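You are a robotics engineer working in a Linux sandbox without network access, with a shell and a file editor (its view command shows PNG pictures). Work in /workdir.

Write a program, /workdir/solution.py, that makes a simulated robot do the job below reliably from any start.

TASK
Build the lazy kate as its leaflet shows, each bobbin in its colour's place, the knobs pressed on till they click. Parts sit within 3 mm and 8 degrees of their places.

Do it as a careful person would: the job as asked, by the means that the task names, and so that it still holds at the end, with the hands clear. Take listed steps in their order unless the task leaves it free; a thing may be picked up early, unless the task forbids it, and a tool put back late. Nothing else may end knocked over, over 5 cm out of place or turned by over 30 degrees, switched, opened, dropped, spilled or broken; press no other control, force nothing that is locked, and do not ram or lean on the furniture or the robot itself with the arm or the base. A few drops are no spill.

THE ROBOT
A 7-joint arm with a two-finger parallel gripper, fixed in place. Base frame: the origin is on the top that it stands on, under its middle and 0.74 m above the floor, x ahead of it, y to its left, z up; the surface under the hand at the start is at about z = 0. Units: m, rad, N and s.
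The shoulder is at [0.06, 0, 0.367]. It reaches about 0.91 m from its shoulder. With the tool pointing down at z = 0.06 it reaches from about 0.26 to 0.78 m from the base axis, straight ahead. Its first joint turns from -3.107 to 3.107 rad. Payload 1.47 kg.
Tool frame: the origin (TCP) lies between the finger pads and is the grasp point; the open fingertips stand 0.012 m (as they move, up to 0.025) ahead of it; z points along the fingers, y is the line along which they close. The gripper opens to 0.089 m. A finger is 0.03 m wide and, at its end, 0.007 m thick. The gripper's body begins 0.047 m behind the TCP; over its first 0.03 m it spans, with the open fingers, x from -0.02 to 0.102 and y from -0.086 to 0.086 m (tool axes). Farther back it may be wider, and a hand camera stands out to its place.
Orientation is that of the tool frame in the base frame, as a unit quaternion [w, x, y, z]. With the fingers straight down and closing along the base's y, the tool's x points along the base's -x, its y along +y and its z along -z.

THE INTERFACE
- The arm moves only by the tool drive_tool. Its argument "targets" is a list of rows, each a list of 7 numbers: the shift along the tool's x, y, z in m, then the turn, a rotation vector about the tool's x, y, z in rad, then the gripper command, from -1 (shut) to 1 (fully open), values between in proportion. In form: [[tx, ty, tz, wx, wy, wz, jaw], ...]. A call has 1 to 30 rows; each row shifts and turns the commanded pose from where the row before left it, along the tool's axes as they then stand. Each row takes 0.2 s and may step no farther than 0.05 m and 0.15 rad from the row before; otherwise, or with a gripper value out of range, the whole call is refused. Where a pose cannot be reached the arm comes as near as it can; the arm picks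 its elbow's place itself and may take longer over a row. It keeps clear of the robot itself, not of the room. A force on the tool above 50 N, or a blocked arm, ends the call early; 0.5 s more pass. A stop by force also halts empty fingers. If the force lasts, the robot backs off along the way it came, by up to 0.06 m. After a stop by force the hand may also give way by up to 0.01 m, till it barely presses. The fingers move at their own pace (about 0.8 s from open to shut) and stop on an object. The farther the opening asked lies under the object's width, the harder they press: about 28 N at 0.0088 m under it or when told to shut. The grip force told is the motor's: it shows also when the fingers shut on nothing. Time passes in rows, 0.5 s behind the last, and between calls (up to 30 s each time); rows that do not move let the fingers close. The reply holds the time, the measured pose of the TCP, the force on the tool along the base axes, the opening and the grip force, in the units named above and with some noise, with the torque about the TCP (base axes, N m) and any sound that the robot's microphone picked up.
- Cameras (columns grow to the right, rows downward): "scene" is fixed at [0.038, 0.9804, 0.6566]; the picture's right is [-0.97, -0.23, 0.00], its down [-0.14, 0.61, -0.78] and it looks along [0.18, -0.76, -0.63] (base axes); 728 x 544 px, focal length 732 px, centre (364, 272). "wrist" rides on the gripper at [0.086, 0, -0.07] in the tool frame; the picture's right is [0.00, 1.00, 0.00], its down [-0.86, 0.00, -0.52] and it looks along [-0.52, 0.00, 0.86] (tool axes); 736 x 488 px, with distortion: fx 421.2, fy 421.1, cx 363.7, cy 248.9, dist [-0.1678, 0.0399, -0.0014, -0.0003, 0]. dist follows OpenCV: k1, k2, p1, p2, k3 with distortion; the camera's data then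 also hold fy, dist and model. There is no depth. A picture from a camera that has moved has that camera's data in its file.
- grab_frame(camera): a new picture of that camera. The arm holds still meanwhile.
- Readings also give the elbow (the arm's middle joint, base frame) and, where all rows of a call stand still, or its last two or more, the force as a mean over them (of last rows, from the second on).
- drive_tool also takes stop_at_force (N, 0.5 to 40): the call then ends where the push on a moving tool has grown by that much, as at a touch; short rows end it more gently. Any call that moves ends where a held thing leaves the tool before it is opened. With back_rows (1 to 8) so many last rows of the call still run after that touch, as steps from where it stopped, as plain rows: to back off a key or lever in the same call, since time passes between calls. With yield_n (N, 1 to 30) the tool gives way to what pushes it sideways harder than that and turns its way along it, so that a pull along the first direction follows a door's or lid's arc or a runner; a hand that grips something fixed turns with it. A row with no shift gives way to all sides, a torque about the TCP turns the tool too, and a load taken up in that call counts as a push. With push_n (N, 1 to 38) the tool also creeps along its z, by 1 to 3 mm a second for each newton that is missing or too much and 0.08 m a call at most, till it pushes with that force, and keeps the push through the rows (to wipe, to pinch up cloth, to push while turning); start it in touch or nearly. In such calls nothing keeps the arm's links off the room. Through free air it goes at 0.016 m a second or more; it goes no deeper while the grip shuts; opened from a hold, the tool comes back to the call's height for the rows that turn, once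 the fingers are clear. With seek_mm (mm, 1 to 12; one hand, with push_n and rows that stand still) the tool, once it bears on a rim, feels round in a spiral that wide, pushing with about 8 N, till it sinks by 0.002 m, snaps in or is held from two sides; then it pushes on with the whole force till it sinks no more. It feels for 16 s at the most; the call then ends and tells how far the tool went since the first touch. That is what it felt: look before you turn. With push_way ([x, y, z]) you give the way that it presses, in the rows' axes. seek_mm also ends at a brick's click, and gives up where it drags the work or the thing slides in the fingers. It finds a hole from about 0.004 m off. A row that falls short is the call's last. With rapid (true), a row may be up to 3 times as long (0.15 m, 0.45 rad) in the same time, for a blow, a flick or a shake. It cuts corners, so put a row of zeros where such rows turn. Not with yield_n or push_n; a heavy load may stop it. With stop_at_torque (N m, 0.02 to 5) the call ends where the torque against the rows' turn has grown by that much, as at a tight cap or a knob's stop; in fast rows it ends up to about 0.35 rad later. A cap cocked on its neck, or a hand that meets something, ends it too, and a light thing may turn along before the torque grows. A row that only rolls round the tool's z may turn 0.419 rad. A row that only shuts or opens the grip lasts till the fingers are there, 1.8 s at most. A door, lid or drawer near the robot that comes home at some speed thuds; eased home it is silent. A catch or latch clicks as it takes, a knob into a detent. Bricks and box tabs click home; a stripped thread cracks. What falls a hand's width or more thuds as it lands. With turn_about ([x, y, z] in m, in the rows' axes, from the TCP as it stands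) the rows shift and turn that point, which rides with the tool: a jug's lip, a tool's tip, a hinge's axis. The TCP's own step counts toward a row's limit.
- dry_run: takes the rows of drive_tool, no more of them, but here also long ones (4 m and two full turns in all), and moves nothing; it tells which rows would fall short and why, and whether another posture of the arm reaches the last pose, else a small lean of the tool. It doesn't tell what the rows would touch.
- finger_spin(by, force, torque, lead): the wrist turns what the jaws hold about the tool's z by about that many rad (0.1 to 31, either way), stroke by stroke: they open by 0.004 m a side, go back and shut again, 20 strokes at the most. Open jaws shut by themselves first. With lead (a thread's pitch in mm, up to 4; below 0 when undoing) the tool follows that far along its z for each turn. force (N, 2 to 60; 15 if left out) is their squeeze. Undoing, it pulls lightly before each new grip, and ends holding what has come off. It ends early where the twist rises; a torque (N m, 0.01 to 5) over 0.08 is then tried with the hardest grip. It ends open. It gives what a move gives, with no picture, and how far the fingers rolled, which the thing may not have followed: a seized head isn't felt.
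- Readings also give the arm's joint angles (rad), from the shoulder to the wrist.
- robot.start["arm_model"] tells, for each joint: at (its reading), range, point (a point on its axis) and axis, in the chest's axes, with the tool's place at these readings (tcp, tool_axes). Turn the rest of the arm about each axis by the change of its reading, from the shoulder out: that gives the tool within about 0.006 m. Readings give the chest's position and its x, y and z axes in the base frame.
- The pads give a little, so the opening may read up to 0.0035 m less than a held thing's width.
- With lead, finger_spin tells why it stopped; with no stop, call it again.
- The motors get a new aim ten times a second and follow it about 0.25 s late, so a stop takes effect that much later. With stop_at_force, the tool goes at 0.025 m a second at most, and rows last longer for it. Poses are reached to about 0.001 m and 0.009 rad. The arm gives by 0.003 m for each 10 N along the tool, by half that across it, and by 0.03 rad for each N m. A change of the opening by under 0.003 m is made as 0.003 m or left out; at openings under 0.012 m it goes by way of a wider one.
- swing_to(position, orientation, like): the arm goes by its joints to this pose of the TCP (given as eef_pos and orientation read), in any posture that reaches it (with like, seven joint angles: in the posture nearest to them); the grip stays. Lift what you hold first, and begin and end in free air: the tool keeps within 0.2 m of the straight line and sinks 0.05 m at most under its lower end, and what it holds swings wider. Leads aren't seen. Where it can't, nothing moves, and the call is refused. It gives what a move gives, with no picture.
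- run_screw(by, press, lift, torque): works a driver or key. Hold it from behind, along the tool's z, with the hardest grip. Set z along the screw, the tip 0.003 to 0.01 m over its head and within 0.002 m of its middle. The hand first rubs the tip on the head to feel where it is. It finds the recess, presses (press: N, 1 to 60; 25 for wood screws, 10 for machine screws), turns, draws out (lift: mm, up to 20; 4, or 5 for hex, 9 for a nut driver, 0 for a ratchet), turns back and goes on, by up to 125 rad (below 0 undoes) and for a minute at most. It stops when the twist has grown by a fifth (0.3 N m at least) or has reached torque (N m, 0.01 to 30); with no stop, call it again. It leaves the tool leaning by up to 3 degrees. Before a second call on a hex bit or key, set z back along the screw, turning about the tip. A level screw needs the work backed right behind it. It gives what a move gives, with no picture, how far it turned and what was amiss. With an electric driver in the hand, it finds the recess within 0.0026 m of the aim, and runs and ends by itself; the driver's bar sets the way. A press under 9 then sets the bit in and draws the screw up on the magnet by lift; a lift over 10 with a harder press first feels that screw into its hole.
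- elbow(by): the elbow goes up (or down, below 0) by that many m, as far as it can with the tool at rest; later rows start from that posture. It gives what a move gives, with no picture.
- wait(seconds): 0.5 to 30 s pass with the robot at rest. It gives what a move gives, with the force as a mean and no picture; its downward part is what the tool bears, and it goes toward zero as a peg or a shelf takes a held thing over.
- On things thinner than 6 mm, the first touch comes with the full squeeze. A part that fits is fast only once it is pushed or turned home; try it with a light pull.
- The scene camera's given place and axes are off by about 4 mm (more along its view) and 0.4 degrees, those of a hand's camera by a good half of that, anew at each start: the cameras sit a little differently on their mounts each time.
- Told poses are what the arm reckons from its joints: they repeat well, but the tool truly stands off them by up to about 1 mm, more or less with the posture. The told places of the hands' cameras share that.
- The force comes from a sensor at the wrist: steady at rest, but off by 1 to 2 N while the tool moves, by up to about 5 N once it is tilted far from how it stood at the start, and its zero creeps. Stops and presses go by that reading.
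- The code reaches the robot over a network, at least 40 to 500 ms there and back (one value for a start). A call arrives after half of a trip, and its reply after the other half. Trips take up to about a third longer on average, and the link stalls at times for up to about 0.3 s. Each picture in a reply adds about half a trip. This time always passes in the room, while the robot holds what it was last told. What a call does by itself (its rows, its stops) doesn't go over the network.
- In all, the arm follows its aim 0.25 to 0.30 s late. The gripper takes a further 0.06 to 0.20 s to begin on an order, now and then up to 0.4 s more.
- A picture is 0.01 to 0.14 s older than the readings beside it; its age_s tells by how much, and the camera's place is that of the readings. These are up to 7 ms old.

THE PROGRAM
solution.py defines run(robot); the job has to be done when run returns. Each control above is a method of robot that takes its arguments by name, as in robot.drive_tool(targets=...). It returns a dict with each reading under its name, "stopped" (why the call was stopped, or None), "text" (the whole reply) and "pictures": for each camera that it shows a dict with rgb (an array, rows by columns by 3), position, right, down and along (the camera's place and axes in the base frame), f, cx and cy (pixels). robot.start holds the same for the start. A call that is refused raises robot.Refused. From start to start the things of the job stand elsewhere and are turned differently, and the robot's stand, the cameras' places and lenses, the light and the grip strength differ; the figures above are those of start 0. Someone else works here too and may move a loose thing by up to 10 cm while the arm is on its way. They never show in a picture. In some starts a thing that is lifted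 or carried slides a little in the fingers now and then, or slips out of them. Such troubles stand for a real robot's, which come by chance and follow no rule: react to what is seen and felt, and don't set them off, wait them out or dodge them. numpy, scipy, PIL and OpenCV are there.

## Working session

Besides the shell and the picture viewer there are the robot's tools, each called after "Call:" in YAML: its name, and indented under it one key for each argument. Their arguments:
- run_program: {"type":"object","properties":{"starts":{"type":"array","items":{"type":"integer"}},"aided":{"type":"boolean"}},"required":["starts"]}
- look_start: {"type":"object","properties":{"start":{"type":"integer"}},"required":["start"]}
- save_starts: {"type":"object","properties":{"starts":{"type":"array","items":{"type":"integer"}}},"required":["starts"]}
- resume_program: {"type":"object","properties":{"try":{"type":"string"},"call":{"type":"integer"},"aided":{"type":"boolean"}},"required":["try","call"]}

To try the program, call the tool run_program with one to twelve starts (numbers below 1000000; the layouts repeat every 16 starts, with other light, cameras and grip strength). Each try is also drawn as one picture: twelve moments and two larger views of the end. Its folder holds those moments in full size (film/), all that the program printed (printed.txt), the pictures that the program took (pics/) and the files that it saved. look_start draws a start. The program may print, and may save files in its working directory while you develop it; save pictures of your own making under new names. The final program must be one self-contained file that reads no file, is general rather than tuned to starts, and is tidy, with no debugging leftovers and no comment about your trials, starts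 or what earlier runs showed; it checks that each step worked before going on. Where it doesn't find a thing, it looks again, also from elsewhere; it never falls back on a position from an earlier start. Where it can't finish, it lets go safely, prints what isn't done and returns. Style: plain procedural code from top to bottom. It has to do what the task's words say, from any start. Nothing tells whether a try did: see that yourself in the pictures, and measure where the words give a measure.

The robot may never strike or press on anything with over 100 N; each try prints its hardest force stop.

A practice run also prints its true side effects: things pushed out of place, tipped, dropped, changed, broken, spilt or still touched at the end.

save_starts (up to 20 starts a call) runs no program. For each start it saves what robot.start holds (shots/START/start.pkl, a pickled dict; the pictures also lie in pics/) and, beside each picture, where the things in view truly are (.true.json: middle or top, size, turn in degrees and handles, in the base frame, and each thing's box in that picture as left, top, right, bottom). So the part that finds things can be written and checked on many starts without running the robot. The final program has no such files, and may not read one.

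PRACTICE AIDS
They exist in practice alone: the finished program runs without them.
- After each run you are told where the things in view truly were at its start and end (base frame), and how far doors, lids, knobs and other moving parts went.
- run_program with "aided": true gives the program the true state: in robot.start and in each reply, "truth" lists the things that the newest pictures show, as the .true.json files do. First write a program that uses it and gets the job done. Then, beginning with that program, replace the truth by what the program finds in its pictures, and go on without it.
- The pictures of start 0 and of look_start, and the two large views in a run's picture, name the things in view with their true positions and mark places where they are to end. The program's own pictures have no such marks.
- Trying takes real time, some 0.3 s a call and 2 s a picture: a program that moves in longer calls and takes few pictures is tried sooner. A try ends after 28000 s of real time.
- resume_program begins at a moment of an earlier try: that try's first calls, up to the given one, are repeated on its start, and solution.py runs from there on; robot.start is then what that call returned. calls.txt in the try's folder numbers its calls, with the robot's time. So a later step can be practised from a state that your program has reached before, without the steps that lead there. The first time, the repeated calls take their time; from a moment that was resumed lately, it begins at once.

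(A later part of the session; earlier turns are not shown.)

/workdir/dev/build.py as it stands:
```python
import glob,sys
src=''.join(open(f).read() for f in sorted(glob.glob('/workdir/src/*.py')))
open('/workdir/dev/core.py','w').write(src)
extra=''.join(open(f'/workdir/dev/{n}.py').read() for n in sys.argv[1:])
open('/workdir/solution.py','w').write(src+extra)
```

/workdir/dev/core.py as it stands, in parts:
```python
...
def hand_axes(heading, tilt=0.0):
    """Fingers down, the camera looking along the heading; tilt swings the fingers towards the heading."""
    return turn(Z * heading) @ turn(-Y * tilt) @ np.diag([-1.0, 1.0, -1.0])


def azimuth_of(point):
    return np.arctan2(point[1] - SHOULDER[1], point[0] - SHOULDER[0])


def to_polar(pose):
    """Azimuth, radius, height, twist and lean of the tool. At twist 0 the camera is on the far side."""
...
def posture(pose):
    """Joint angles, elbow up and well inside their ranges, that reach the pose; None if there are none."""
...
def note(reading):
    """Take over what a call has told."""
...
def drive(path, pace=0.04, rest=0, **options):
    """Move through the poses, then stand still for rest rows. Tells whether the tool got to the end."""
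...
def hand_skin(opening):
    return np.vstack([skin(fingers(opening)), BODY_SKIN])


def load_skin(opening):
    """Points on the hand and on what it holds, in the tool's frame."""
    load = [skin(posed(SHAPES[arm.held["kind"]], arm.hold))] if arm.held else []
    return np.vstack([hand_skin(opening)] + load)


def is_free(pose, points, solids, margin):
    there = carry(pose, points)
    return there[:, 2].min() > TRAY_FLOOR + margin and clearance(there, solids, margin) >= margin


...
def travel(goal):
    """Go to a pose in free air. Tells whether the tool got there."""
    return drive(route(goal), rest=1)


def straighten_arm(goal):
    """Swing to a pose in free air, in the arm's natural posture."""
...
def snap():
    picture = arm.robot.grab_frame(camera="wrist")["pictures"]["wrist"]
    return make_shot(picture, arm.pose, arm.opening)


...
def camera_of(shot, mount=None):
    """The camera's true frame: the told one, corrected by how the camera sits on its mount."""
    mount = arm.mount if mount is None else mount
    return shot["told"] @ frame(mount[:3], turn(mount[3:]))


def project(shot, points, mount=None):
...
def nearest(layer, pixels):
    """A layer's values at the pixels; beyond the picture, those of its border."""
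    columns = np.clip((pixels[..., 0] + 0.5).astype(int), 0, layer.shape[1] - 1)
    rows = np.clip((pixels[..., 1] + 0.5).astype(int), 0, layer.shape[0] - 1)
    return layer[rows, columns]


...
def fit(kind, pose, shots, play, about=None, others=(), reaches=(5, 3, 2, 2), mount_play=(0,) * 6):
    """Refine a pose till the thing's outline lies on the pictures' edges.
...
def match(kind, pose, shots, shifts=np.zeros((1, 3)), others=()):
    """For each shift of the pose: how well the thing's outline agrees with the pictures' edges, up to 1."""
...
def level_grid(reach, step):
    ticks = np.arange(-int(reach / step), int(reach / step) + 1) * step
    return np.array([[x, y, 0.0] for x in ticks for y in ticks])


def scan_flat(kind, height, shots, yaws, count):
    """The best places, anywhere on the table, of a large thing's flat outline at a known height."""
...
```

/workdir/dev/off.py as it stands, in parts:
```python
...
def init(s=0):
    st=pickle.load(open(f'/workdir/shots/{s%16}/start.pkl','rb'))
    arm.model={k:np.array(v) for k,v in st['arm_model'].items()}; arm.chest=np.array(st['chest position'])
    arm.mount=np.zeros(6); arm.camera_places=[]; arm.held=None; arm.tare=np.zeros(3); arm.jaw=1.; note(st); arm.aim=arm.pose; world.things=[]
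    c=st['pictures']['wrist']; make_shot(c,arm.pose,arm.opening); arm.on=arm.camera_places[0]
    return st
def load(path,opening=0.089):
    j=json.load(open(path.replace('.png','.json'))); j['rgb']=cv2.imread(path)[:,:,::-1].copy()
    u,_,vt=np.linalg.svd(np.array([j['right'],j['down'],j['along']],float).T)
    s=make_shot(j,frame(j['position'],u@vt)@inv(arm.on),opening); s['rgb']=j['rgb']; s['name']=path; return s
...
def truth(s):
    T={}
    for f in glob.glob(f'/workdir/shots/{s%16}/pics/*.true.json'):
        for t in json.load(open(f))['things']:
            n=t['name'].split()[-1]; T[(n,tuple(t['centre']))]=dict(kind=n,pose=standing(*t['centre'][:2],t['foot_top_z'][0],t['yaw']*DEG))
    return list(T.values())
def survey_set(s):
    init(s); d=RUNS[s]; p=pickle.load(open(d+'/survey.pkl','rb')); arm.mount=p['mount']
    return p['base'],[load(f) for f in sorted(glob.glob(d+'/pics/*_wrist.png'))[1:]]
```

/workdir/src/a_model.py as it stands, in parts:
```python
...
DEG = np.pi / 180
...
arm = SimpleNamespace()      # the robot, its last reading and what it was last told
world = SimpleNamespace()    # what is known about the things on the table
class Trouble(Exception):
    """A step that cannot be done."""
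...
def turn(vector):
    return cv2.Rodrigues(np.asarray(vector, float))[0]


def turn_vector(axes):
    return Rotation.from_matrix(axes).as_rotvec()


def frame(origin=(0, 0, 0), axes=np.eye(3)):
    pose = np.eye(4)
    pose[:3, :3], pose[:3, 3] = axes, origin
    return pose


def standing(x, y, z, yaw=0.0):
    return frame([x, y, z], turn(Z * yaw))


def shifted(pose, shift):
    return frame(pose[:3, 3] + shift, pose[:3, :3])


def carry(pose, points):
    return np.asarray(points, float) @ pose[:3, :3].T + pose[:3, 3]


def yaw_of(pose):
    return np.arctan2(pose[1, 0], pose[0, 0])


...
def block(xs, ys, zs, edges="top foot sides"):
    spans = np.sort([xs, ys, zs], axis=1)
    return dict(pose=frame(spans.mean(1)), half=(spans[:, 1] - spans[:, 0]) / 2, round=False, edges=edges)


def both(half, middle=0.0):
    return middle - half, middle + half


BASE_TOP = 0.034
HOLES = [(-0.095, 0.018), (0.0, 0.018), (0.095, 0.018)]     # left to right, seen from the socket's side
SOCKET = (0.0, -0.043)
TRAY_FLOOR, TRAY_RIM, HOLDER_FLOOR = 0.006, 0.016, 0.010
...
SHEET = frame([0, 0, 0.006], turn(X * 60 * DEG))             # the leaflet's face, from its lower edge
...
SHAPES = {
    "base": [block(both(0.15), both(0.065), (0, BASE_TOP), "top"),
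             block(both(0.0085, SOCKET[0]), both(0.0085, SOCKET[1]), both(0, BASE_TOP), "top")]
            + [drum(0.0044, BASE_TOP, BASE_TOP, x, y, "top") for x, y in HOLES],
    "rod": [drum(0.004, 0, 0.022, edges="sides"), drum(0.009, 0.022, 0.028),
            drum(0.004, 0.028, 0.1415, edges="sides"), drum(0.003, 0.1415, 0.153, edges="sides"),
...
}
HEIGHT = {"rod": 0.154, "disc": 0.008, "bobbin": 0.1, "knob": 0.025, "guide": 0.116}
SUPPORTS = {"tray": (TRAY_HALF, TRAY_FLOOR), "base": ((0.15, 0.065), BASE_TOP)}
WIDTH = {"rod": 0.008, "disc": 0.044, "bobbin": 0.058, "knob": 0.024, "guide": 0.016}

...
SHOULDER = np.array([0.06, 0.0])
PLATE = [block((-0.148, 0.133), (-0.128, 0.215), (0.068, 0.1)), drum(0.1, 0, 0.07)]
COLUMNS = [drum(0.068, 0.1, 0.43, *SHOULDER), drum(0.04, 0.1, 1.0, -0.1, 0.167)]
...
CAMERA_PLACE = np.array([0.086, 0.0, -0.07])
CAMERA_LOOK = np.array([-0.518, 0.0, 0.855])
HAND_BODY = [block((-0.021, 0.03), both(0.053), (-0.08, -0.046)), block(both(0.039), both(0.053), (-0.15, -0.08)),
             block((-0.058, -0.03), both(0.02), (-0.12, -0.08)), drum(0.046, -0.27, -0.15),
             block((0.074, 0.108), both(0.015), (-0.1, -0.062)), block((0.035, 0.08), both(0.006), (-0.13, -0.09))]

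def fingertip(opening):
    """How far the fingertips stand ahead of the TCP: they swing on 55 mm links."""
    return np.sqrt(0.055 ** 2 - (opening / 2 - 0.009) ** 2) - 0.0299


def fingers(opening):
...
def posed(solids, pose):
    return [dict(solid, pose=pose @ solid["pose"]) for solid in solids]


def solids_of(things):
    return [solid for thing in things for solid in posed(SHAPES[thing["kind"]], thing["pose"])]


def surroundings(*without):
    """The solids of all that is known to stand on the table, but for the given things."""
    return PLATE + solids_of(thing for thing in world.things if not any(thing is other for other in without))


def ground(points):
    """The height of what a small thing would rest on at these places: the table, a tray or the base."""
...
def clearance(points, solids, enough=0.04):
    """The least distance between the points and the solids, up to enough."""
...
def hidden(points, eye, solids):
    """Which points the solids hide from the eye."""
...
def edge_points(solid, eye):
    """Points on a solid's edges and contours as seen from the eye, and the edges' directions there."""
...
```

View /workdir/dev/a.png

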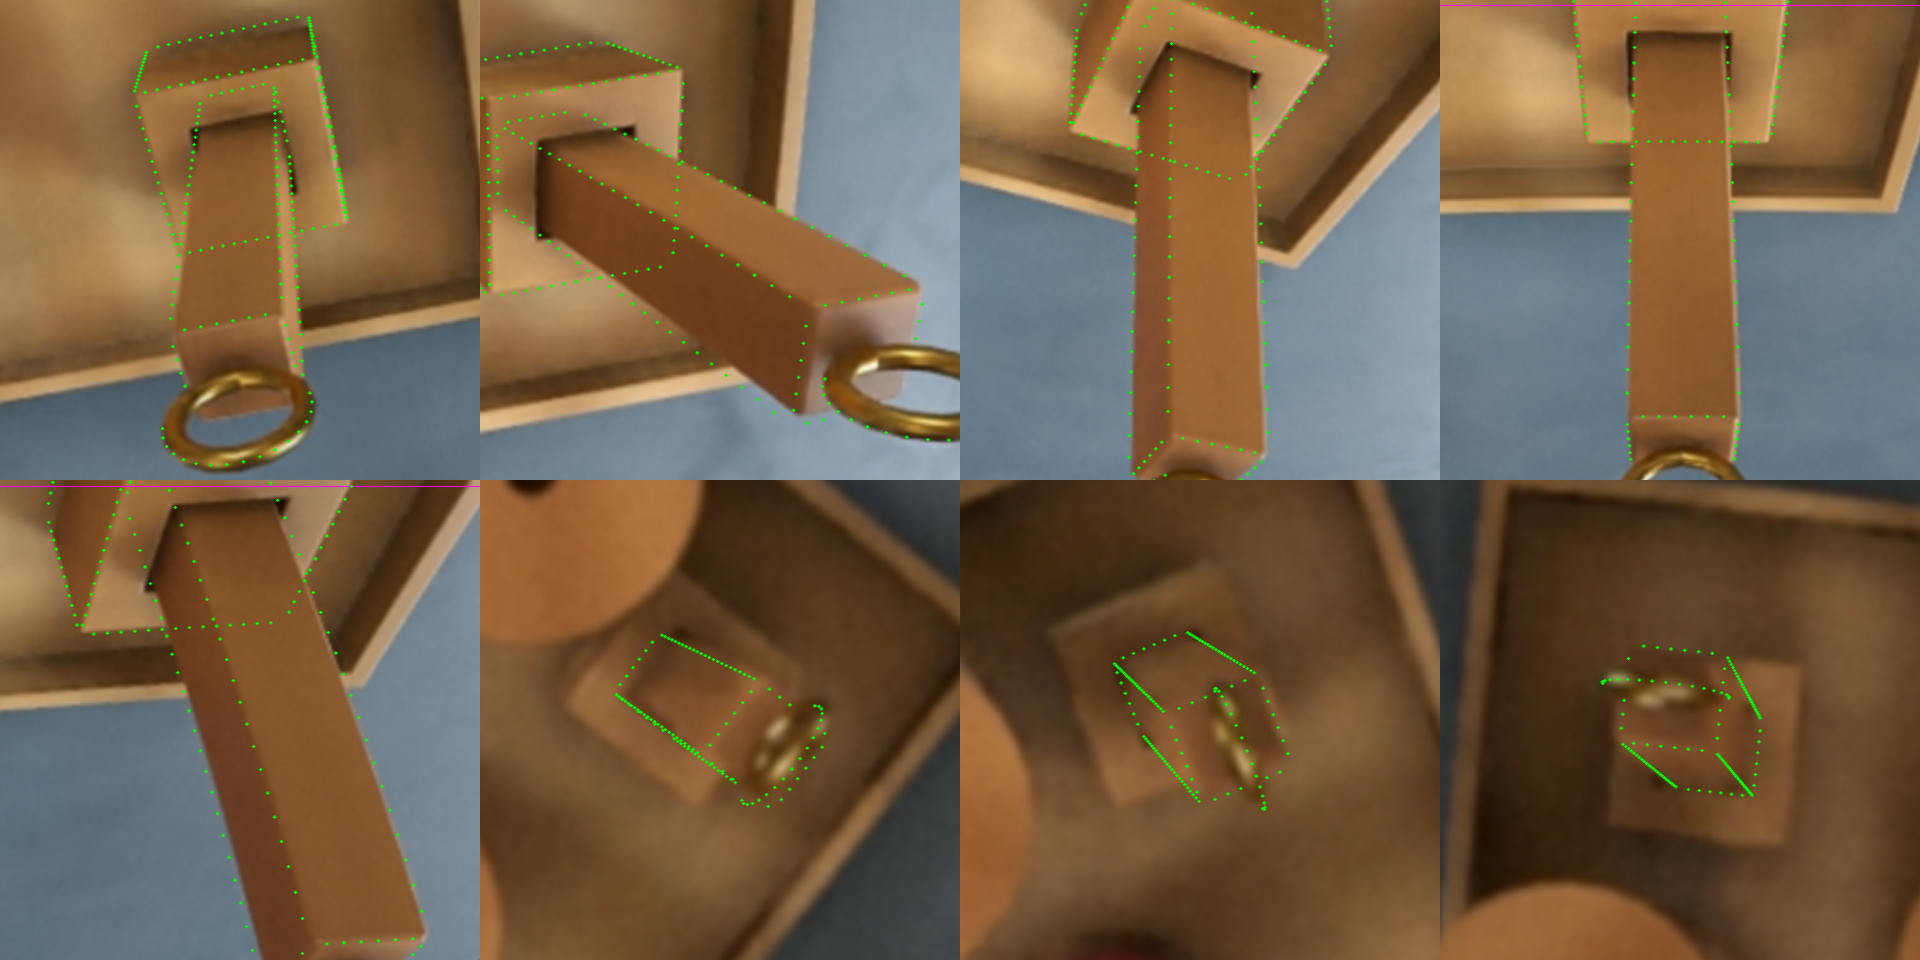

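```bash
cd /workdir && cat > src/d_find.py <<'E'


# ---------------------------------------------------------------- looking

SIGHT = turn(Y * 6 * DEG) @ CAMERA_LOOK      # a ray that passes well clear of the fingers
FAR, MIDDLING, NEAR = 0.44, 0.33, 0.2        # distances from which things are found and measured
HIGH = 0.32                                  # a tool this high clears all that stands on the table
FLAT_PLAY = (0.01, 0.01, 0, 0, 0, 0.1)
MOUNT_PLAY = (0.004, 0.004, 0.004, 0.006, 0.006, 0.006)
GOOD_MATCH = {"base": 0.6, "tray": 0.68, "leaflet": 0.8, "bobbin": 0.5, "disc": 0.6, "knob": 0.6, "rod": 0.42,
              "guide": 0.5}


def look_at(point, distance, twist=0, tilt=0, lowest=0.0):
    """Take a picture of a point from the place nearest to the wanted one that is free and within reach."""
    points, solids = load_skin(arm.opening), surroundings(arm.held) + COLUMNS
    changes = product(range(-120, 121, 20), range(-50, 51, 10), (0, 0.04, 0.08, 0.14, 0.2))
    for more_twist, more_tilt, farther in sorted(changes, key=lambda c: abs(c[0]) / 2 + abs(c[1]) + 400 * c[2]):
        axes = hand_axes(azimuth_of(point) + np.pi - (twist + more_twist) * DEG, (tilt + more_tilt) * DEG)
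        eye = point - axes @ SIGHT * (distance + farther)
        pose = frame(eye - axes @ CAMERA_PLACE, axes)
        _, radius, height, turned, _, _ = to_polar(pose)
        if (radius > 0.21 and height > lowest and abs(turned) < 140 * DEG and is_free(pose, points, solids, 0.025)
                and not hidden(point[None], eye, PLATE + COLUMNS)[0] and posture(pose) is not None):
            travel(pose)
            break
    return snap()


def look_round(point, distance, twists, tilt=0, lowest=0.0):
    """Pictures of a point from several sides, the nearest side first."""
    twists = twists if to_polar(arm.aim)[3] < 0 else twists[::-1]
    return [look_at(point, distance, twist, tilt, lowest) for twist in twists]


def sweep(radius, azimuths):
    """Pictures of the table from high above, on an arc round the robot."""
    shots = []
    for azimuth in np.array(azimuths) * DEG:
        place = SHOULDER + radius * np.array([np.cos(azimuth), np.sin(azimuth)])
        pose = frame([*place, 0.45], hand_axes(azimuth + np.pi, -25 * DEG))
        travel(pose) if shots else straighten_arm(pose)
        shots.append(snap())
    return shots


def search(kind, poses, shots, centre, reach, step, count):
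    """The best places within reach of the centre for a thing in one of the poses, resting on what is there."""
    tile = 21 * step
    shifts, found = level_grid(tile / 2, step), []
    for pose, corner in product(poses, level_grid(reach + tile / 2, tile)):
        middle = corner + [centre[0], centre[1], 0]
        if norm(corner) < reach + tile / 2:
            heights = ground(middle + shifts) * (kind in HEIGHT)
            scores = match(kind, shifted(pose, middle), shots, shifts + Z * heights[:, None])
            for _ in range(2):
                best = scores.argmax()
                found.append((scores[best], shifted(pose, middle + shifts[best] + Z * heights[best])))
                scores[norm(shifts - shifts[best], axis=1) < 0.015] = -1
    places = []
    for _, pose in sorted(found, key=lambda entry: -entry[0]):
        if len(places) < count and all(norm(pose[:3, 3] - other[:3, 3]) > 0.012 for other in places):
            places.append(pose)
    return places


def best_fit(kind, poses, shots, reaches=(10, 6, 3, 2)):
    """Of some rough places of a large thing the one that fits best, refined; None if none fits well."""
    poses = [fit(kind, pose, shots, FLAT_PLAY, reaches=reaches) for pose in poses]
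    best = max(poses, key=lambda pose: match(kind, pose, shots)[0])
    return best if match(kind, best, shots)[0] > GOOD_MATCH[kind] else None


def add_thing(kind, pose):
    world.things.append(dict(kind=kind, pose=pose))
    return world.things[-1]


def all_of(kind):
    return [thing for thing in world.things if thing["kind"] == kind]


def middle_of(thing):
    return carry(thing["pose"], Z * HEIGHT[thing["kind"]] / 2)


def is_taken(kind, pose, *without):
    """Whether a part in this pose would stand inside another known part, the base or the robot."""
    axis = carry(pose, np.linspace(0.3, 0.7, 5)[:, None] * Z * HEIGHT[kind])
    others = [thing for thing in world.things if thing["kind"] in (*HEIGHT, "base", "leaflet")
              and not any(thing is other for other in without)]
    return clearance(axis, solids_of(others) + PLATE + COLUMNS) < 0.002


def colour_at(points, shots, solids=()):
    """The middle colour of those points that the pictures show; None if they show too few."""
    colours = [np.zeros((0, 3))]
    for shot in shots:
        pixels = project(shot, points)
        shown = (nearest(shot["clear"], pixels) > 0) & ~hidden(points, camera_of(shot)[:3, 3], solids)
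        colours.append(nearest(shot["image"], pixels[shown]))
    colours = np.vstack(colours)
    return np.median(colours, axis=0) if len(colours) >= 12 else None


def hue_of(colour):
    return colour / colour.sum()


def yarn_colour(pose, shots):
    angles, heights = np.meshgrid(np.linspace(0, 2 * np.pi, 24, endpoint=False), np.linspace(0.025, 0.07, 6))
    points = np.column_stack([0.027 * np.cos(angles.ravel()), 0.027 * np.sin(angles.ravel()), heights.ravel()])
    return colour_at(carry(pose, points), shots, posed(SHAPES["bobbin"], pose) + solids_of(all_of("bobbin")))


# ---------------------------------------------------------------- the survey

def find_base():
    """Find the base from high above, and learn from it how the camera sits on its mount."""
    for radius, azimuths in ((0.36, (55, 20, -15, -50)), (0.52, (-75, -45, -15, 15, 45, 75)), (0.3, (100, 60, 0, -60, -100))):
        shots = sweep(radius, azimuths)
        score, pose = scan_flat("base", BASE_TOP, shots, np.arange(0, 360, 3) * DEG, 1)[0]
        if score > 0.33:
            world.base_shots = look_round(carry(pose, Z * BASE_TOP), FAR, (-80, 0, 80), -10, HIGH)
            poses = [fit("base", pose @ standing(0, 0, 0, yaw), world.base_shots, FLAT_PLAY, reaches=(10, 6, 3))
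                     for yaw in (0, np.pi)]
            pose = max(poses, key=lambda pose: match("base", pose, world.base_shots)[0])
            pose = fit("base", pose, world.base_shots + shots, FLAT_PLAY, reaches=(8, 5, 3, 2), mount_play=MOUNT_PLAY)
            if match("base", pose, world.base_shots)[0] > GOOD_MATCH["base"]:
                world.base, world.overview = add_thing("base", pose), shots
                return
            arm.mount = np.zeros(6)
    raise Trouble("the base was not found")


def read_leaflet():
    """Find the leaflet and read the bobbins' colours, left to right, in its picture of the finished kate."""
    base = world.base["pose"]
    centre, shots = carry(base, [0, 0.19, 0.05]), list(world.base_shots)
    for reach, spread, twist in ((0.1, 24, 0), (0.2, 45, 40), (0.45, 90, -40)):
        shots.append(look_at(centre, FAR, twist, -45, HIGH))
        poses = [standing(0, 0, 0, yaw_of(base) + angle * DEG) for angle in range(-spread, spread + 1, 3)]
        views = shots + world.overview * (twist != 0)
        pose = best_fit("leaflet", search("leaflet", poses, views, centre, reach, 0.005, 3), views)
        if pose is not None:
            colours = [colour_at(carry(pose @ SHEET, level_grid(0.003, 0.001) + [x, y, 0]), views)
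                       for x, y in LEAFLET_BOBBINS]
            if all(colour is not None for colour in colours):
                add_thing("leaflet", pose)
                return colours
            centre = carry(pose @ SHEET, [*LEAFLET_BOBBINS[1], 0])
    raise Trouble("the leaflet was not found")


def find_tray(side):
    """Find the tray beside one end of the base, and give it with pictures of it from several sides."""
    shots = []
    for x, y in ((0.32, 0), (0.45, 0.1), (0.4, -0.15)):
        shots += look_round(carry(world.base["pose"], [side * x, y, 0]), FAR, (-40, 40), -20, HIGH)
        poses = [pose for _, pose in scan_flat("tray", TRAY_RIM, shots, np.arange(0, 180, 3) * DEG, 3)
                 if all(norm(pose[:3, 3] - tray["pose"][:3, 3]) > 0.2 for tray in all_of("tray"))]
        pose = best_fit("tray", poses, shots, (6, 4, 2))
        if pose is not None:
            return add_thing("tray", pose), shots + look_round(carry(pose, Z * 0.04), MIDDLING, (-70, 0, 70), 0, 0.22)
    raise Trouble("a tray was not found")


def find_parts(tray, shots):
    """Add the parts that stand in and round a tray, with the rack or holder that they stand in."""
    yaw = yaw_of(tray["pose"])
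    for kind, wanted in PARTS.items():
        lift = (HOLDER_FLOOR - TRAY_FLOOR) * (kind in HOLDERS)
        poses = [standing(0, 0, lift, yaw + quarter * np.pi / 2) for quarter in range(1 + (kind == "guide"))]
        reach = 0.14 if kind in HOLDERS else 0.25
        found = []
        if len(all_of(kind)) < wanted:
            for pose in search(kind, poses, shots, tray["pose"][:3, 3], reach, 0.002, wanted + 3):
                if not is_taken(kind, pose):
                    pose = fit(kind, pose, shots, (0.003, 0.003, 0, 0, 0, 0.1 * (kind == "guide")), reaches=(3, 2))
                    found.append((match(kind, pose, shots, others=solids_of(all_of("bobbin")))[0], pose))
        for score, pose in sorted(found, key=lambda entry: -entry[0]):
            if score > GOOD_MATCH[kind] and len(all_of(kind)) < wanted and not is_taken(kind, pose):
                part = add_thing(kind, pose)
                if kind == "bobbin":
                    part["colour"] = yarn_colour(pose, shots)
        if found and kind in HOLDERS and len(all_of(kind)) == wanted:
            places = np.array([part["pose"][:2, 3] for part in all_of(kind)])
            way = places[-1] - places[0]
            add_thing(HOLDERS[kind], standing(*places.mean(0), 0, np.arctan2(way[1], way[0]) if wanted > 1 else yaw))


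def calibrate():
    """Learn more exactly, from close views of the base, how the camera sits on its mount."""
    top = carry(world.base["pose"], [0, 0, BASE_TOP])
    shots = look_round(top, NEAR, (-110, -55, 0, 55, 110)) + [look_at(top, NEAR, 20, -25)]
    world.base["pose"] = fit("base", world.base["pose"], shots + world.base_shots, FLAT_PLAY,
                             reaches=(8, 5, 3, 2, 2), mount_play=MOUNT_PLAY)
    if match("base", world.base["pose"], shots)[0] < GOOD_MATCH["base"]:
        raise Trouble("the base is not where it was")
E
python3 - <<'E'
p='/workdir/src/a_model.py'; s=open(p).read()
s=s.replace('''HEIGHT = {''','''LEAFLET_BOBBINS = [(0.0276, 0.082), (0.0545, 0.081), (0.0768, 0.074)]     # on its face, in the finished kate
PARTS = {"bobbin": 3, "disc": 3, "knob": 3, "rod": 3, "guide": 1}
HOLDERS = {"rod": "rack", "guide": "holder"}
HEIGHT = {''')
open(p,'w').write(s)
E
cat > src/e_plan.py <<'E'


# ---------------------------------------------------------------- choosing a grip

# Where the pads take a standing part: the height on its axis, and how far that lies behind the fingertips.
GRIPS = {"rod": [(0.12, 0.02)], "disc": [(0.004, 0.0025)], "bobbin": [(0.09, 0.018)], "knob": [(0.011, 0.008)],
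         "guide": [(0.076, 0.018), (0.085, 0.012)]}
TILTS = (0, -10, 10, -20, 20, -30, 30, -45, 45)
RELEASE_GAP = 0.005


def hold_for(kind, height, depth, tilt, spin=0.0, aside=0.0):
    """The part's pose in the tool's frame for a grip."""
    axes = hand_axes(spin, tilt)
    return inv(frame(Z * height - axes @ [aside, 0, fingertip(WIDTH[kind]) - depth], axes))


def spins_of(kind, count):
    """The turns about its own axis that make no difference to a part: count of them for the guide."""
    count = count if kind == "guide" else 24
    return [standing(0, 0, 0, angle) for angle in np.arange(count) * 2 * np.pi / count]


def pose_cost(tool, part, pose, gap):
    """How awkward it is to bring the open hand straight down to the tool pose, round a part in that pose."""
    kind, floor = part["kind"], ground(pose[None, :3, 3])[0]
    azimuth, radius, _, twist, _, _ = to_polar(tool)
    points = carry(tool, hand_skin(WIDTH[kind] + 2 * gap))
    if points[:, 2].min() < floor + 0.0005 or any(norm(tool - barred) < 0.02 for barred in world.barred):
        return np.inf
    points[:, 2] = np.maximum(points[:, 2], floor + 0.008)
    solids, room = surroundings(part) + COLUMNS, 0.012
    for rise in (0, 0.015, 0.04, 0.08):
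        room = min(clearance(points + Z * rise, solids, room),
                   clearance(points + Z * rise, posed(SHAPES[kind], pose), 0.004) * 4)
        if room < 0.002:
            return np.inf
    return (twist / 1.8) ** 2 + ((0.012 - room) / 0.005) ** 2 + (0.009 - gap) * 100


def best_pose(options):
    """Of entries that begin with a cost and a tool pose, the cheapest that the arm can reach and rise from."""
    for option in sorted(options, key=lambda option: option[0]):
        if option[0] < np.inf and all(posture(shifted(option[1], Z * rise)) is not None for rise in (0, 0.1)):
            return option
    return None


def plan_placing(part, hold, goal):
    """The cost and tool pose of the best way to bring a part, held so, to the goal; None if there is none."""
    tools = [goal @ spin @ inv(hold) for spin in spins_of(part["kind"], 2)]
    return best_pose([(pose_cost(tool, part, goal, RELEASE_GAP), tool) for tool in tools])


def plan_grip(part, goal):
    """The tool pose and the fingers' gap for taking a part so that it can be brought to the goal."""
    kind, best = part["kind"], (np.inf, None, None)
    for tilt, (rank, (height, depth)), quarter in product(TILTS, enumerate(GRIPS[kind]), range(1 + (kind == "guide"))):
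        cost = abs(tilt) / 8 + rank
        if cost >= best[0]:
            continue
        hold = hold_for(kind, height, depth, tilt * DEG, quarter * np.pi / 2)
        tools = [part["pose"] @ spin @ inv(hold) for spin in spins_of(kind, 2)]
        taking = best_pose([(pose_cost(tool, part, part["pose"], gap), tool, gap)
                            for tool in tools for gap in (0.009, 0.004)])
        placing = taking and plan_placing(part, hold, goal)
        if placing and cost + taking[0] + placing[0] < best[0]:
            best = (cost + taking[0] + placing[0], taking[1], taking[2])
    return best
E
python3 dev/build.py gather; cat >> dev/off.py <<'E'
def true_world(s):
    base,sh=survey_set(s); T=truth(s); world.barred=[]
    world.things=[t for t in T if t['kind'] in HEIGHT]; world.base=add_thing('base',base)
    rods=all_of('rod'); P=np.array([r['pose'][:2,3] for r in rods]); yaw=yaw_of(rods[0]['pose'])
    add_thing('rack',standing(*P.mean(0),0,yaw)); add_thing('tray',standing(*P.mean(0),0,yaw)@frame([0,-.08,0]))
    g=all_of('guide')[0]['pose']; add_thing('holder',shifted(g,-Z*.01)); add_thing('tray',shifted(g,-Z*.01)@frame([.062,-.075,0]))
    lf=[t for t in T if t['kind']=='leaflet']
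    add_thing('leaflet',lf[0]['pose']@frame([0,-0.0965,0]) if lf else base@frame([0,.175,0]))
E
cat > dev/t10.py <<'E'
from off import *
for s in map(int,sys.argv[1:]):
    true_world(s); B=world.base['pose']; out=[]; t=time.process_time()
    for kind,z,zf in (('rod',.012,.012),('disc',.106,.04),('bobbin',.048,.048),('knob',.154,.154),('guide',.012,.012)):
        for part,xy in zip(all_of(kind),HOLES if kind!='guide' else [SOCKET]):
            goal=B@frame([*xy,z]); c,tool,gap=plan_grip(part,goal)
            if tool is None: out.append(f'{kind}:NONE')
            else:
                hold=inv(tool)@part['pose']; c2,t2=plan_placing(part,hold,goal)
                out.append(f"{kind[0]}:{c:.1f}"+(f"(tilt{np.degrees(np.arctan2(-hold[0,2],-hold[2,2])):.0f},tw{to_polar(tool)[3]/DEG:.0f},{to_polar(t2)[3]/DEG:.0f},g{gap*1000:.0f},q{abs(hold[0,1]):.0f})" if c>1.2 else ''))
            part['pose']=B@frame([*xy,zf])
    print(s,f'{time.process_time()-t:.0f}s',' '.join(out),flush=True)
E
cd dev; (python3 t10.py 0 1 2 3 4 5 6 7 > /tmp/a.txt & python3 t10.py 8 9 10 11 12 13 14 15 > /tmp/b.txt; wait); cat /tmp/a.txt /tmp/b.txt
```

```text
0 9s r:0.4 r:0.4 r:0.4 disc:NONE disc:NONE disc:NONE b:0.4 b:0.4 b:0.4 knob:NONE knob:NONE k:1.5(tilt-0,tw86,7,g9,q1) g:3.0(tilt-0,tw54,-119,g9,q1)
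1 10s r:0.4 r:0.4 r:0.4 disc:NONE disc:NONE disc:NONE b:0.4 b:0.4 b:0.4 knob:NONE knob:NONE knob:NONE guide:NONE
2 9s r:0.4 r:0.4 r:0.4 disc:NONE disc:NONE disc:NONE b:0.4 b:0.4 b:0.4 knob:NONE knob:NONE knob:NONE guide:NONE
3 9s r:0.4 r:0.4 r:0.4 disc:NONE disc:NONE disc:NONE b:0.4 b:0.4 b:0.4 knob:NONE knob:NONE knob:NONE g:3.3(tilt-0,tw61,-130,g9,q1)
4 10s r:0.4 r:0.4 r:0.4 disc:NONE disc:NONE disc:NONE b:0.4 b:0.4 b:0.4 knob:NONE knob:NONE k:3.6(tilt-0,tw-69,5,g9,q1) g:3.9(tilt-0,tw62,-150,g9,q1)
5 9s r:0.4 r:0.4 r:0.4 disc:NONE disc:NONE disc:NONE b:0.4 b:0.4 b:0.4 knob:NONE knob:NONE knob:NONE guide:NONE
6 9s r:0.4 r:0.4 r:0.4 disc:NONE disc:NONE disc:NONE b:0.4 b:0.4 b:0.4 knob:NONE knob:NONE guide:NONE
7 13s r:0.4 r:1.7(tilt10,tw7,5,g9,q1) r:1.7(tilt10,tw-1,-6,g9,q1) disc:NONE disc:NONE disc:NONE b:0.4 b:1.8(tilt10,tw35,5,g9,q1) b:1.7(tilt10,tw-3,-6,g9,q0) knob:NONE k:0.9 knob:NONE guide:NONE
8 9s r:0.4 r:0.4 r:0.4 disc:NONE disc:NONE disc:NONE b:0.4 b:0.4 b:0.4 knob:NONE knob:NONE guide:NONE
9 8s r:0.4 r:0.4 r:0.4 disc:NONE disc:NONE disc:NONE b:0.4 b:0.4 b:0.4 knob:NONE knob:NONE g:3.2(tilt-0,tw64,-121,g9,q1)
10 9s r:0.4 r:0.4 r:0.4 disc:NONE disc:NONE disc:NONE b:0.4 b:0.4 b:0.4 knob:NONE knob:NONE knob:NONE guide:NONE
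11 9s r:0.4 r:0.4 r:0.4 disc:NONE disc:NONE disc:NONE b:0.4 b:0.4 b:0.4 knob:NONE knob:NONE knob:NONE g:3.9(tilt-0,tw55,-155,g9,q1)
12 10s r:0.4 r:0.4 r:0.4 disc:NONE disc:NONE disc:NONE b:0.4 b:0.4 b:0.4 knob:NONE knob:NONE knob:NONE g:4.7(tilt-20,tw66,65,g9,q1)
13 11s r:0.4 r:0.4 r:0.4 disc:NONE disc:NONE disc:NONE b:0.4 b:1.7(tilt-10,tw-2,-4,g9,q0) b:0.4 knob:NONE knob:NONE knob:NONE guide:NONE
14 10s r:0.4 r:0.4 r:0.4 disc:NONE disc:NONE disc:NONE b:0.4 b:0.4 b:0.4 knob:NONE knob:NONE knob:NONE g:3.8(tilt-0,tw57,-151,g9,q1)
15 9s r:0.4 r:0.4 r:0.4 disc:NONE disc:NONE disc:NONE b:0.4 b:0.4 b:0.4 knob:NONE knob:NONE knob:NONE guide:NONE
```

```bash
cd /workdir/dev && cat > t11.py <<'E'
from off import *
init(0)
from scipy.spatial.transform import Rotation as R
def pose(p,q): return frame(p,R.from_quat([q[1],q[2],q[3],q[0]]).as_matrix())
ims=[]
cam=frame(CAMERA_PLACE,np.array([[0,1,0],[-.855,0,-.518],CAMERA_LOOK]).T)
box=posed([block(both(.015),both(.015),(-.03,0))],cam)
for n,T in ((4,pose([0.1157, 0.6468, 0.253],[-0.037, -0.108, 0.937, 0.329])),(8,pose([0.1158, 0.6466, 0.2532],[-0.261, 0.586, 0.739, 0.205]))):
    f=f'/workdir/runs/006_start0/pics/{n:03d}_scene'; j=json.load(open(f+'.json')); im=cv2.resize(cv2.imread(f+'.png'),None,fx=2,fy=2,interpolation=cv2.INTER_CUBIC)
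    Rm=np.array([j['right'],j['down'],j['along']]); 
    for so in posed(box+HAND_BODY[:3]+HAND_BODY[5:]+fingers(.089),T):
        p,_=edge_points(so,np.array(j['position'])); l=(p-j['position'])@Rm.T; uv=(l[:,:2]/l[:,2:]*j['f']+[j['cx'],j['cy']]+.5)*2-.5
        for u in uv: cv2.circle(im,(int(u[0]),int(u[1])),1,(0,255,0),-1)
    ims.append(im[:800,200:1200])
tile(ims,2)
E
python3 t11.py
```

```text
(no output)
```

View /workdir/dev/a.png

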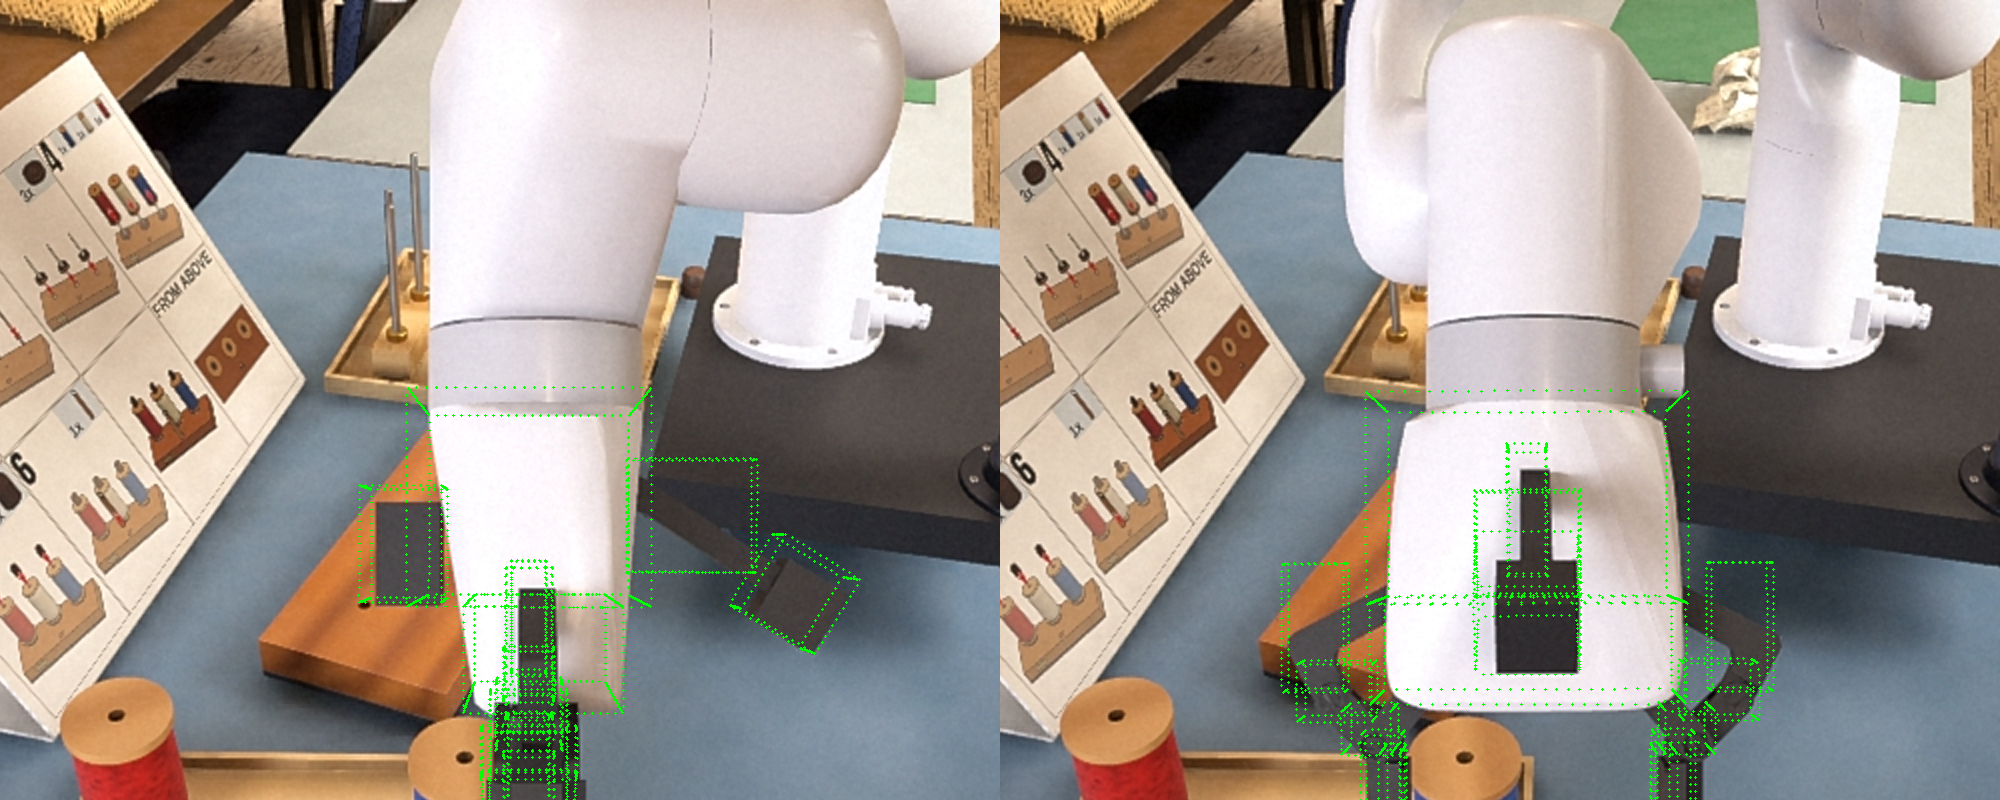

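```bash
cd /workdir && python3 - <<'E'
p='src/a_model.py'; s=open(p).read()
s=s.replace('''             block((0.074, 0.108), both(0.015), (-0.1, -0.062)), block((0.035, 0.08), both(0.006), (-0.13, -0.09))]''',
'''             dict(block(both(0.014), both(0.014), both(0.014)), pose=frame([0.0932, 0, -0.082], turn(Y * -31 * DEG))),
             dict(block(both(0.028), both(0.005), both(0.005)), pose=frame([0.06, 0, -0.105], turn(Y * -31 * DEG)))]''')
s=s.replace('''    return [solid for thing in things for solid in posed(SHAPES[thing["kind"]], thing["pose"])]''',
'''    return [solid for thing in things for solid in posed(SHAPES[thing["kind"]], thing["pose"]) if solid["half"].min() > 0]''')
s=s.replace('''WIDTH = {''','''ROD_TIP = 0.012
WIDTH = {''')
open(p,'w').write(s)
p='src/e_plan.py'; s=open(p).read()
s=s[:s.index("# Where the pads")]+'''# Grips on a standing part: the height on its axis that the pads take, how far behind the fingertips, and the
# hand's turn about the part. Across the guide's ring the pads have to stay below it.
GRIPS = {"rod": [(0.12, 0.02, 0)], "disc": [(0.004, 0.0025, 0)], "bobbin": [(0.09, 0.018, 0)],
         "knob": [(0.011, 0.008, 0)], "guide": [(0.078, 0.018, 90), (0.08, 0.016, 0), (0.089, 0.008, 0)]}
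TILTS = (0, -10, 10, -20, 20, -30, 30, -45, 45)
# How far short of its seat a part may be let go, to slide the rest: the palm cannot follow a disc down its rod.
SHORT = {"rod": (0,), "disc": (0.066,), "bobbin": (0,), "knob": (0,), "guide": (0, 0.01)}
RELEASE_GAP = 0.005
'''+s[s.index("\n\ndef hold_for"):s.index("def plan_placing")]+'''def plan_placing(part, hold, seat):
    """The best way to bring a part, held so, to a seat: cost, the part's pose there and how far short it stops."""
    options = []
    for spin, (rank, short) in product(spins_of(part["kind"], 2), enumerate(SHORT[part["kind"]])):
        pose = shifted(seat @ spin, Z * short)
        options.append((pose_cost(pose @ inv(hold), part, pose, RELEASE_GAP) + rank, pose @ inv(hold), seat @ spin, short))
    best = best_pose(options)
    return best and (best[0], best[2], best[3])


def plan_grip(part, seat):
    """The cost, hold and fingers' gap of the best way to take a part so that it can be brought to a seat."""
    kind, best = part["kind"], (np.inf, None, None)
    for tilt, (rank, (height, depth, spin)) in product(TILTS, enumerate(GRIPS[kind])):
        cost = abs(tilt) / 8 + rank / 2
        if cost < best[0]:
            hold = hold_for(kind, height, depth, tilt * DEG, spin * DEG)
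            tools = [part["pose"] @ spin @ inv(hold) for spin in spins_of(kind, 2)]
            taking = best_pose([(pose_cost(tool, part, part["pose"], gap), tool, gap)
                                for tool in tools for gap in (0.009, 0.004)])
            placing = taking and plan_placing(part, hold, seat)
            if placing and cost + taking[0] + placing[0] < best[0]:
                best = (cost + taking[0] + placing[0], inv(taking[1]) @ part["pose"], taking[2])
    return best
'''
open(p,'w').write(s)
E
python3 dev/build.py gather
cat > dev/t10.py <<'E'
from off import *
for s in map(int,sys.argv[1:]):
    true_world(s); B=world.base['pose']; out=[]; t=time.process_time()
    for kind,z in (('rod',.012),('disc',.04),('bobbin',.048),('knob',.154),('guide',.012)):
        for part,xy in zip(all_of(kind),HOLES if kind!='guide' else [SOCKET]):
            goal=B@frame([*xy,z]); c,hold,gap=plan_grip(part,goal)
            if hold is None: out.append(f'{kind}:NONE')
            else:
                tool=part['pose']@inv(hold); c2,g2,short=plan_placing(part,hold,goal); t2=g2@inv(hold)
                out.append(f"{kind[0]}:{c:.1f}"+(f"(tilt{np.degrees(np.arctan2(-hold[0,2],-hold[2,2])):.0f},tw{to_polar(tool)[3]/DEG:.0f},{to_polar(t2)[3]/DEG:.0f},g{gap*1000:.0f}"+(f",ring{abs(hold[1,0]):.0f},s{short*1000:.0f})" if kind=='guide' else ')') if c>2 or kind=='guide' else ''))
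            part['pose']=goal
    print(s,f'{time.process_time()-t:.0f}s',' '.join(out),flush=True)
E
cd dev; (python3 t10.py 0 1 2 3 4 5 6 7 > /tmp/a.txt & python3 t10.py 8 9 10 11 12 13 14 15 > /tmp/b.txt; wait); cat /tmp/a.txt /tmp/b.txt
```

```text
0 9s r:0.4 r:0.4 r:0.4 d:0.6 d:2.1(tilt10,tw-2,6,g9) d:0.6 b:0.4 b:0.4 b:0.4 k:2.7(tilt10,tw5,0,g9) k:0.7 k:1.5 g:3.2(tilt-0,tw54,-119,g9,ring1,s10)
1 8s r:0.4 r:0.4 r:0.4 d:0.6 d:0.4 d:2.3(tilt-0,tw-6,0,g4) b:0.4 b:0.4 b:0.4 k:2.6(tilt10,tw-1,-6,g9) k:0.7 k:0.8 guide:NONE
2 7s r:0.4 r:0.4 r:0.4 d:0.6 d:0.5 d:0.5 b:0.4 b:0.4 b:0.4 k:0.7 k:0.7 k:0.7 guide:NONE
3 8s r:0.4 r:0.4 r:0.4 d:0.9 d:3.3(tilt10,tw-20,-4,g9) d:0.4 b:0.4 b:0.4 b:0.4 k:2.7(tilt10,tw-4,7,g9) knob:NONE knob:NONE g:3.2(tilt-10,tw61,50,g9,ring1,s10)
4 9s r:0.4 r:0.4 r:0.4 d:0.6 d:0.4 d:1.0 b:0.4 b:0.4 b:0.4 knob:NONE knob:NONE k:3.6(tilt-0,tw-69,5,g9) g:3.5(tilt-0,tw62,30,g9,ring1,s10)
5 8s r:0.4 r:0.4 r:0.4 d:0.5 d:0.4 d:0.6 b:0.4 b:0.4 b:0.4 k:0.7 k:1.0 knob:NONE guide:NONE
6 8s r:0.4 r:0.4 r:0.4 d:4.0(tilt-0,tw-40,1,g9) d:0.4 d:0.4 b:0.4 b:0.4 b:0.4 k:0.6 k:0.7 guide:NONE
7 14s r:0.4 r:1.7 r:1.7 d:0.5 d:1.7 d:1.7 b:0.4 b:1.8 b:1.7 k:0.7 k:0.9 k:3.0(tilt10,tw-62,-6,g9) guide:NONE
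8 8s r:0.4 r:0.4 r:0.4 d:0.6 d:0.4 d:2.8(tilt-0,tw13,2,g4) b:0.4 b:0.4 b:0.4 k:2.7(tilt10,tw-7,-5,g9) k:0.7 guide:NONE
9 7s r:0.4 r:0.4 r:0.4 d:0.8 d:0.4 d:4.4(tilt-0,tw5,-6,g4) b:0.4 b:0.4 b:0.4 knob:NONE k:4.4(tilt-0,tw-38,6,g9) g:3.4(tilt-10,tw65,59,g9,ring1,s10)
10 7s r:0.4 r:0.4 r:0.4 d:0.5 d:0.6 d:0.4 b:0.4 b:0.4 b:0.4 k:0.7 k:0.7 k:4.0(tilt-0,tw-68,-0,g9) guide:NONE
11 9s r:0.4 r:0.4 r:0.4 d:0.6 d:1.6 d:0.4 b:0.4 b:0.4 b:0.4 k:2.6(tilt10,tw-1,6,g9) k:0.7 k:0.7 g:3.4(tilt-0,tw55,25,g9,ring1,s10)
12 11s r:0.4 r:0.4 r:0.4 d:0.7 d:0.6 d:0.7 b:0.4 b:0.4 b:0.4 k:2.9(tilt10,tw-54,3,g9) k:2.6(tilt10,tw-2,-3,g9) knob:NONE g:3.7(tilt-20,tw66,65,g9,ring1,s0)
13 13s r:0.4 r:0.4 r:0.4 disc:NONE d:1.0 d:0.9 b:0.4 b:1.7 b:0.4 knob:NONE k:2.7(tilt10,tw-30,-3,g9) knob:NONE guide:NONE
14 8s r:0.4 r:0.4 r:0.4 d:0.7 d:0.5 d:0.5 b:0.4 b:0.4 b:0.4 k:2.7(tilt10,tw6,-7,g9) knob:NONE k:0.7 g:3.4(tilt-0,tw57,29,g9,ring1,s10)
15 8s r:0.4 r:0.4 r:0.4 d:0.5 d:0.4 d:1.0 b:0.4 b:0.4 b:0.4 k:0.7 k:1.8 k:0.8 guide:NONE
```

```bash
cd /workdir && cat > dev/reach.py <<'E'

def run(robot):
    start=robot.start
    arm.robot, arm.held, arm.jaw, arm.tare = robot, None, -0.5, np.zeros(3)
    arm.model = {key: np.array(value) for key, value in start["arm_model"].items()}
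    arm.chest, arm.mount, arm.camera_places = np.array(start["chest position"]), np.zeros(6), []
    world.things=[]
    note(start); arm.aim=arm.pose
    drive([shifted(arm.pose, Z*(0.43-arm.pose[2,3]))])
    def P(az,r,z,tilt=0,tw=0): return frame([*(SHOULDER+r*np.array([np.cos(az*DEG),np.sin(az*DEG)])),z],hand_axes((az+180-tw)*DEG,tilt*DEG))
    def dry(goal):
        sh=arm.aim[:3,:3].T@(goal[:3,3]-arm.aim[:3,3]); sp=turn_vector(arm.aim[:3,:3].T@goal[:3,:3])
        r=robot.dry_run(targets=[[*map(float,sh),*map(float,sp),arm.jaw]]); return r['text'].replace('\n',' ')[:330]
    straighten_arm(P(10,.26,.30)); drive([P(10,.26,.22)],rest=1)
    for r,z,t in ((.20,.11,0),(.18,.11,0),(.165,.11,0),(.18,.11,-10),(.15,.034,0),(.15,.034,20)): print(r,z,t,dry(P(10,r,z,t)))
    drive([P(10,.18,.22)],rest=1); print(np.round(to_polar(arm.pose),3),arm.joints,arm.reading['stopped'])
    drive([P(10,.18,.11)],rest=1); print(np.round(to_polar(arm.pose),3),arm.joints,arm.reading['stopped'])
    drive([P(10,.165,.11)],rest=1); print(np.round(to_polar(arm.pose),3),arm.joints,arm.reading['stopped'])
    robot.grab_frame(camera='scene')
    arm.aim=arm.pose; drive([P(10,.26,.22)],rest=1)
    for by in (-0.1,):
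        note(robot.elbow(by=by)); print('elbow',arm.reading['elbow'],arm.joints)
        for r,z,t in ((.18,.11,0),(.165,.11,0),(.18,.11,-10),(.165,.11,-10)): print(r,z,t,dry(P(10,r,z,t)))
        for r in (.18,.165):
            drive([P(10,r,.22),P(10,r,.11)],rest=1); print(np.round(to_polar(arm.pose),3),arm.joints,arm.reading['elbow'],arm.reading['stopped'])
        robot.grab_frame(camera='scene')
E
python3 dev/build.py reach
```

```text
(no output)
```

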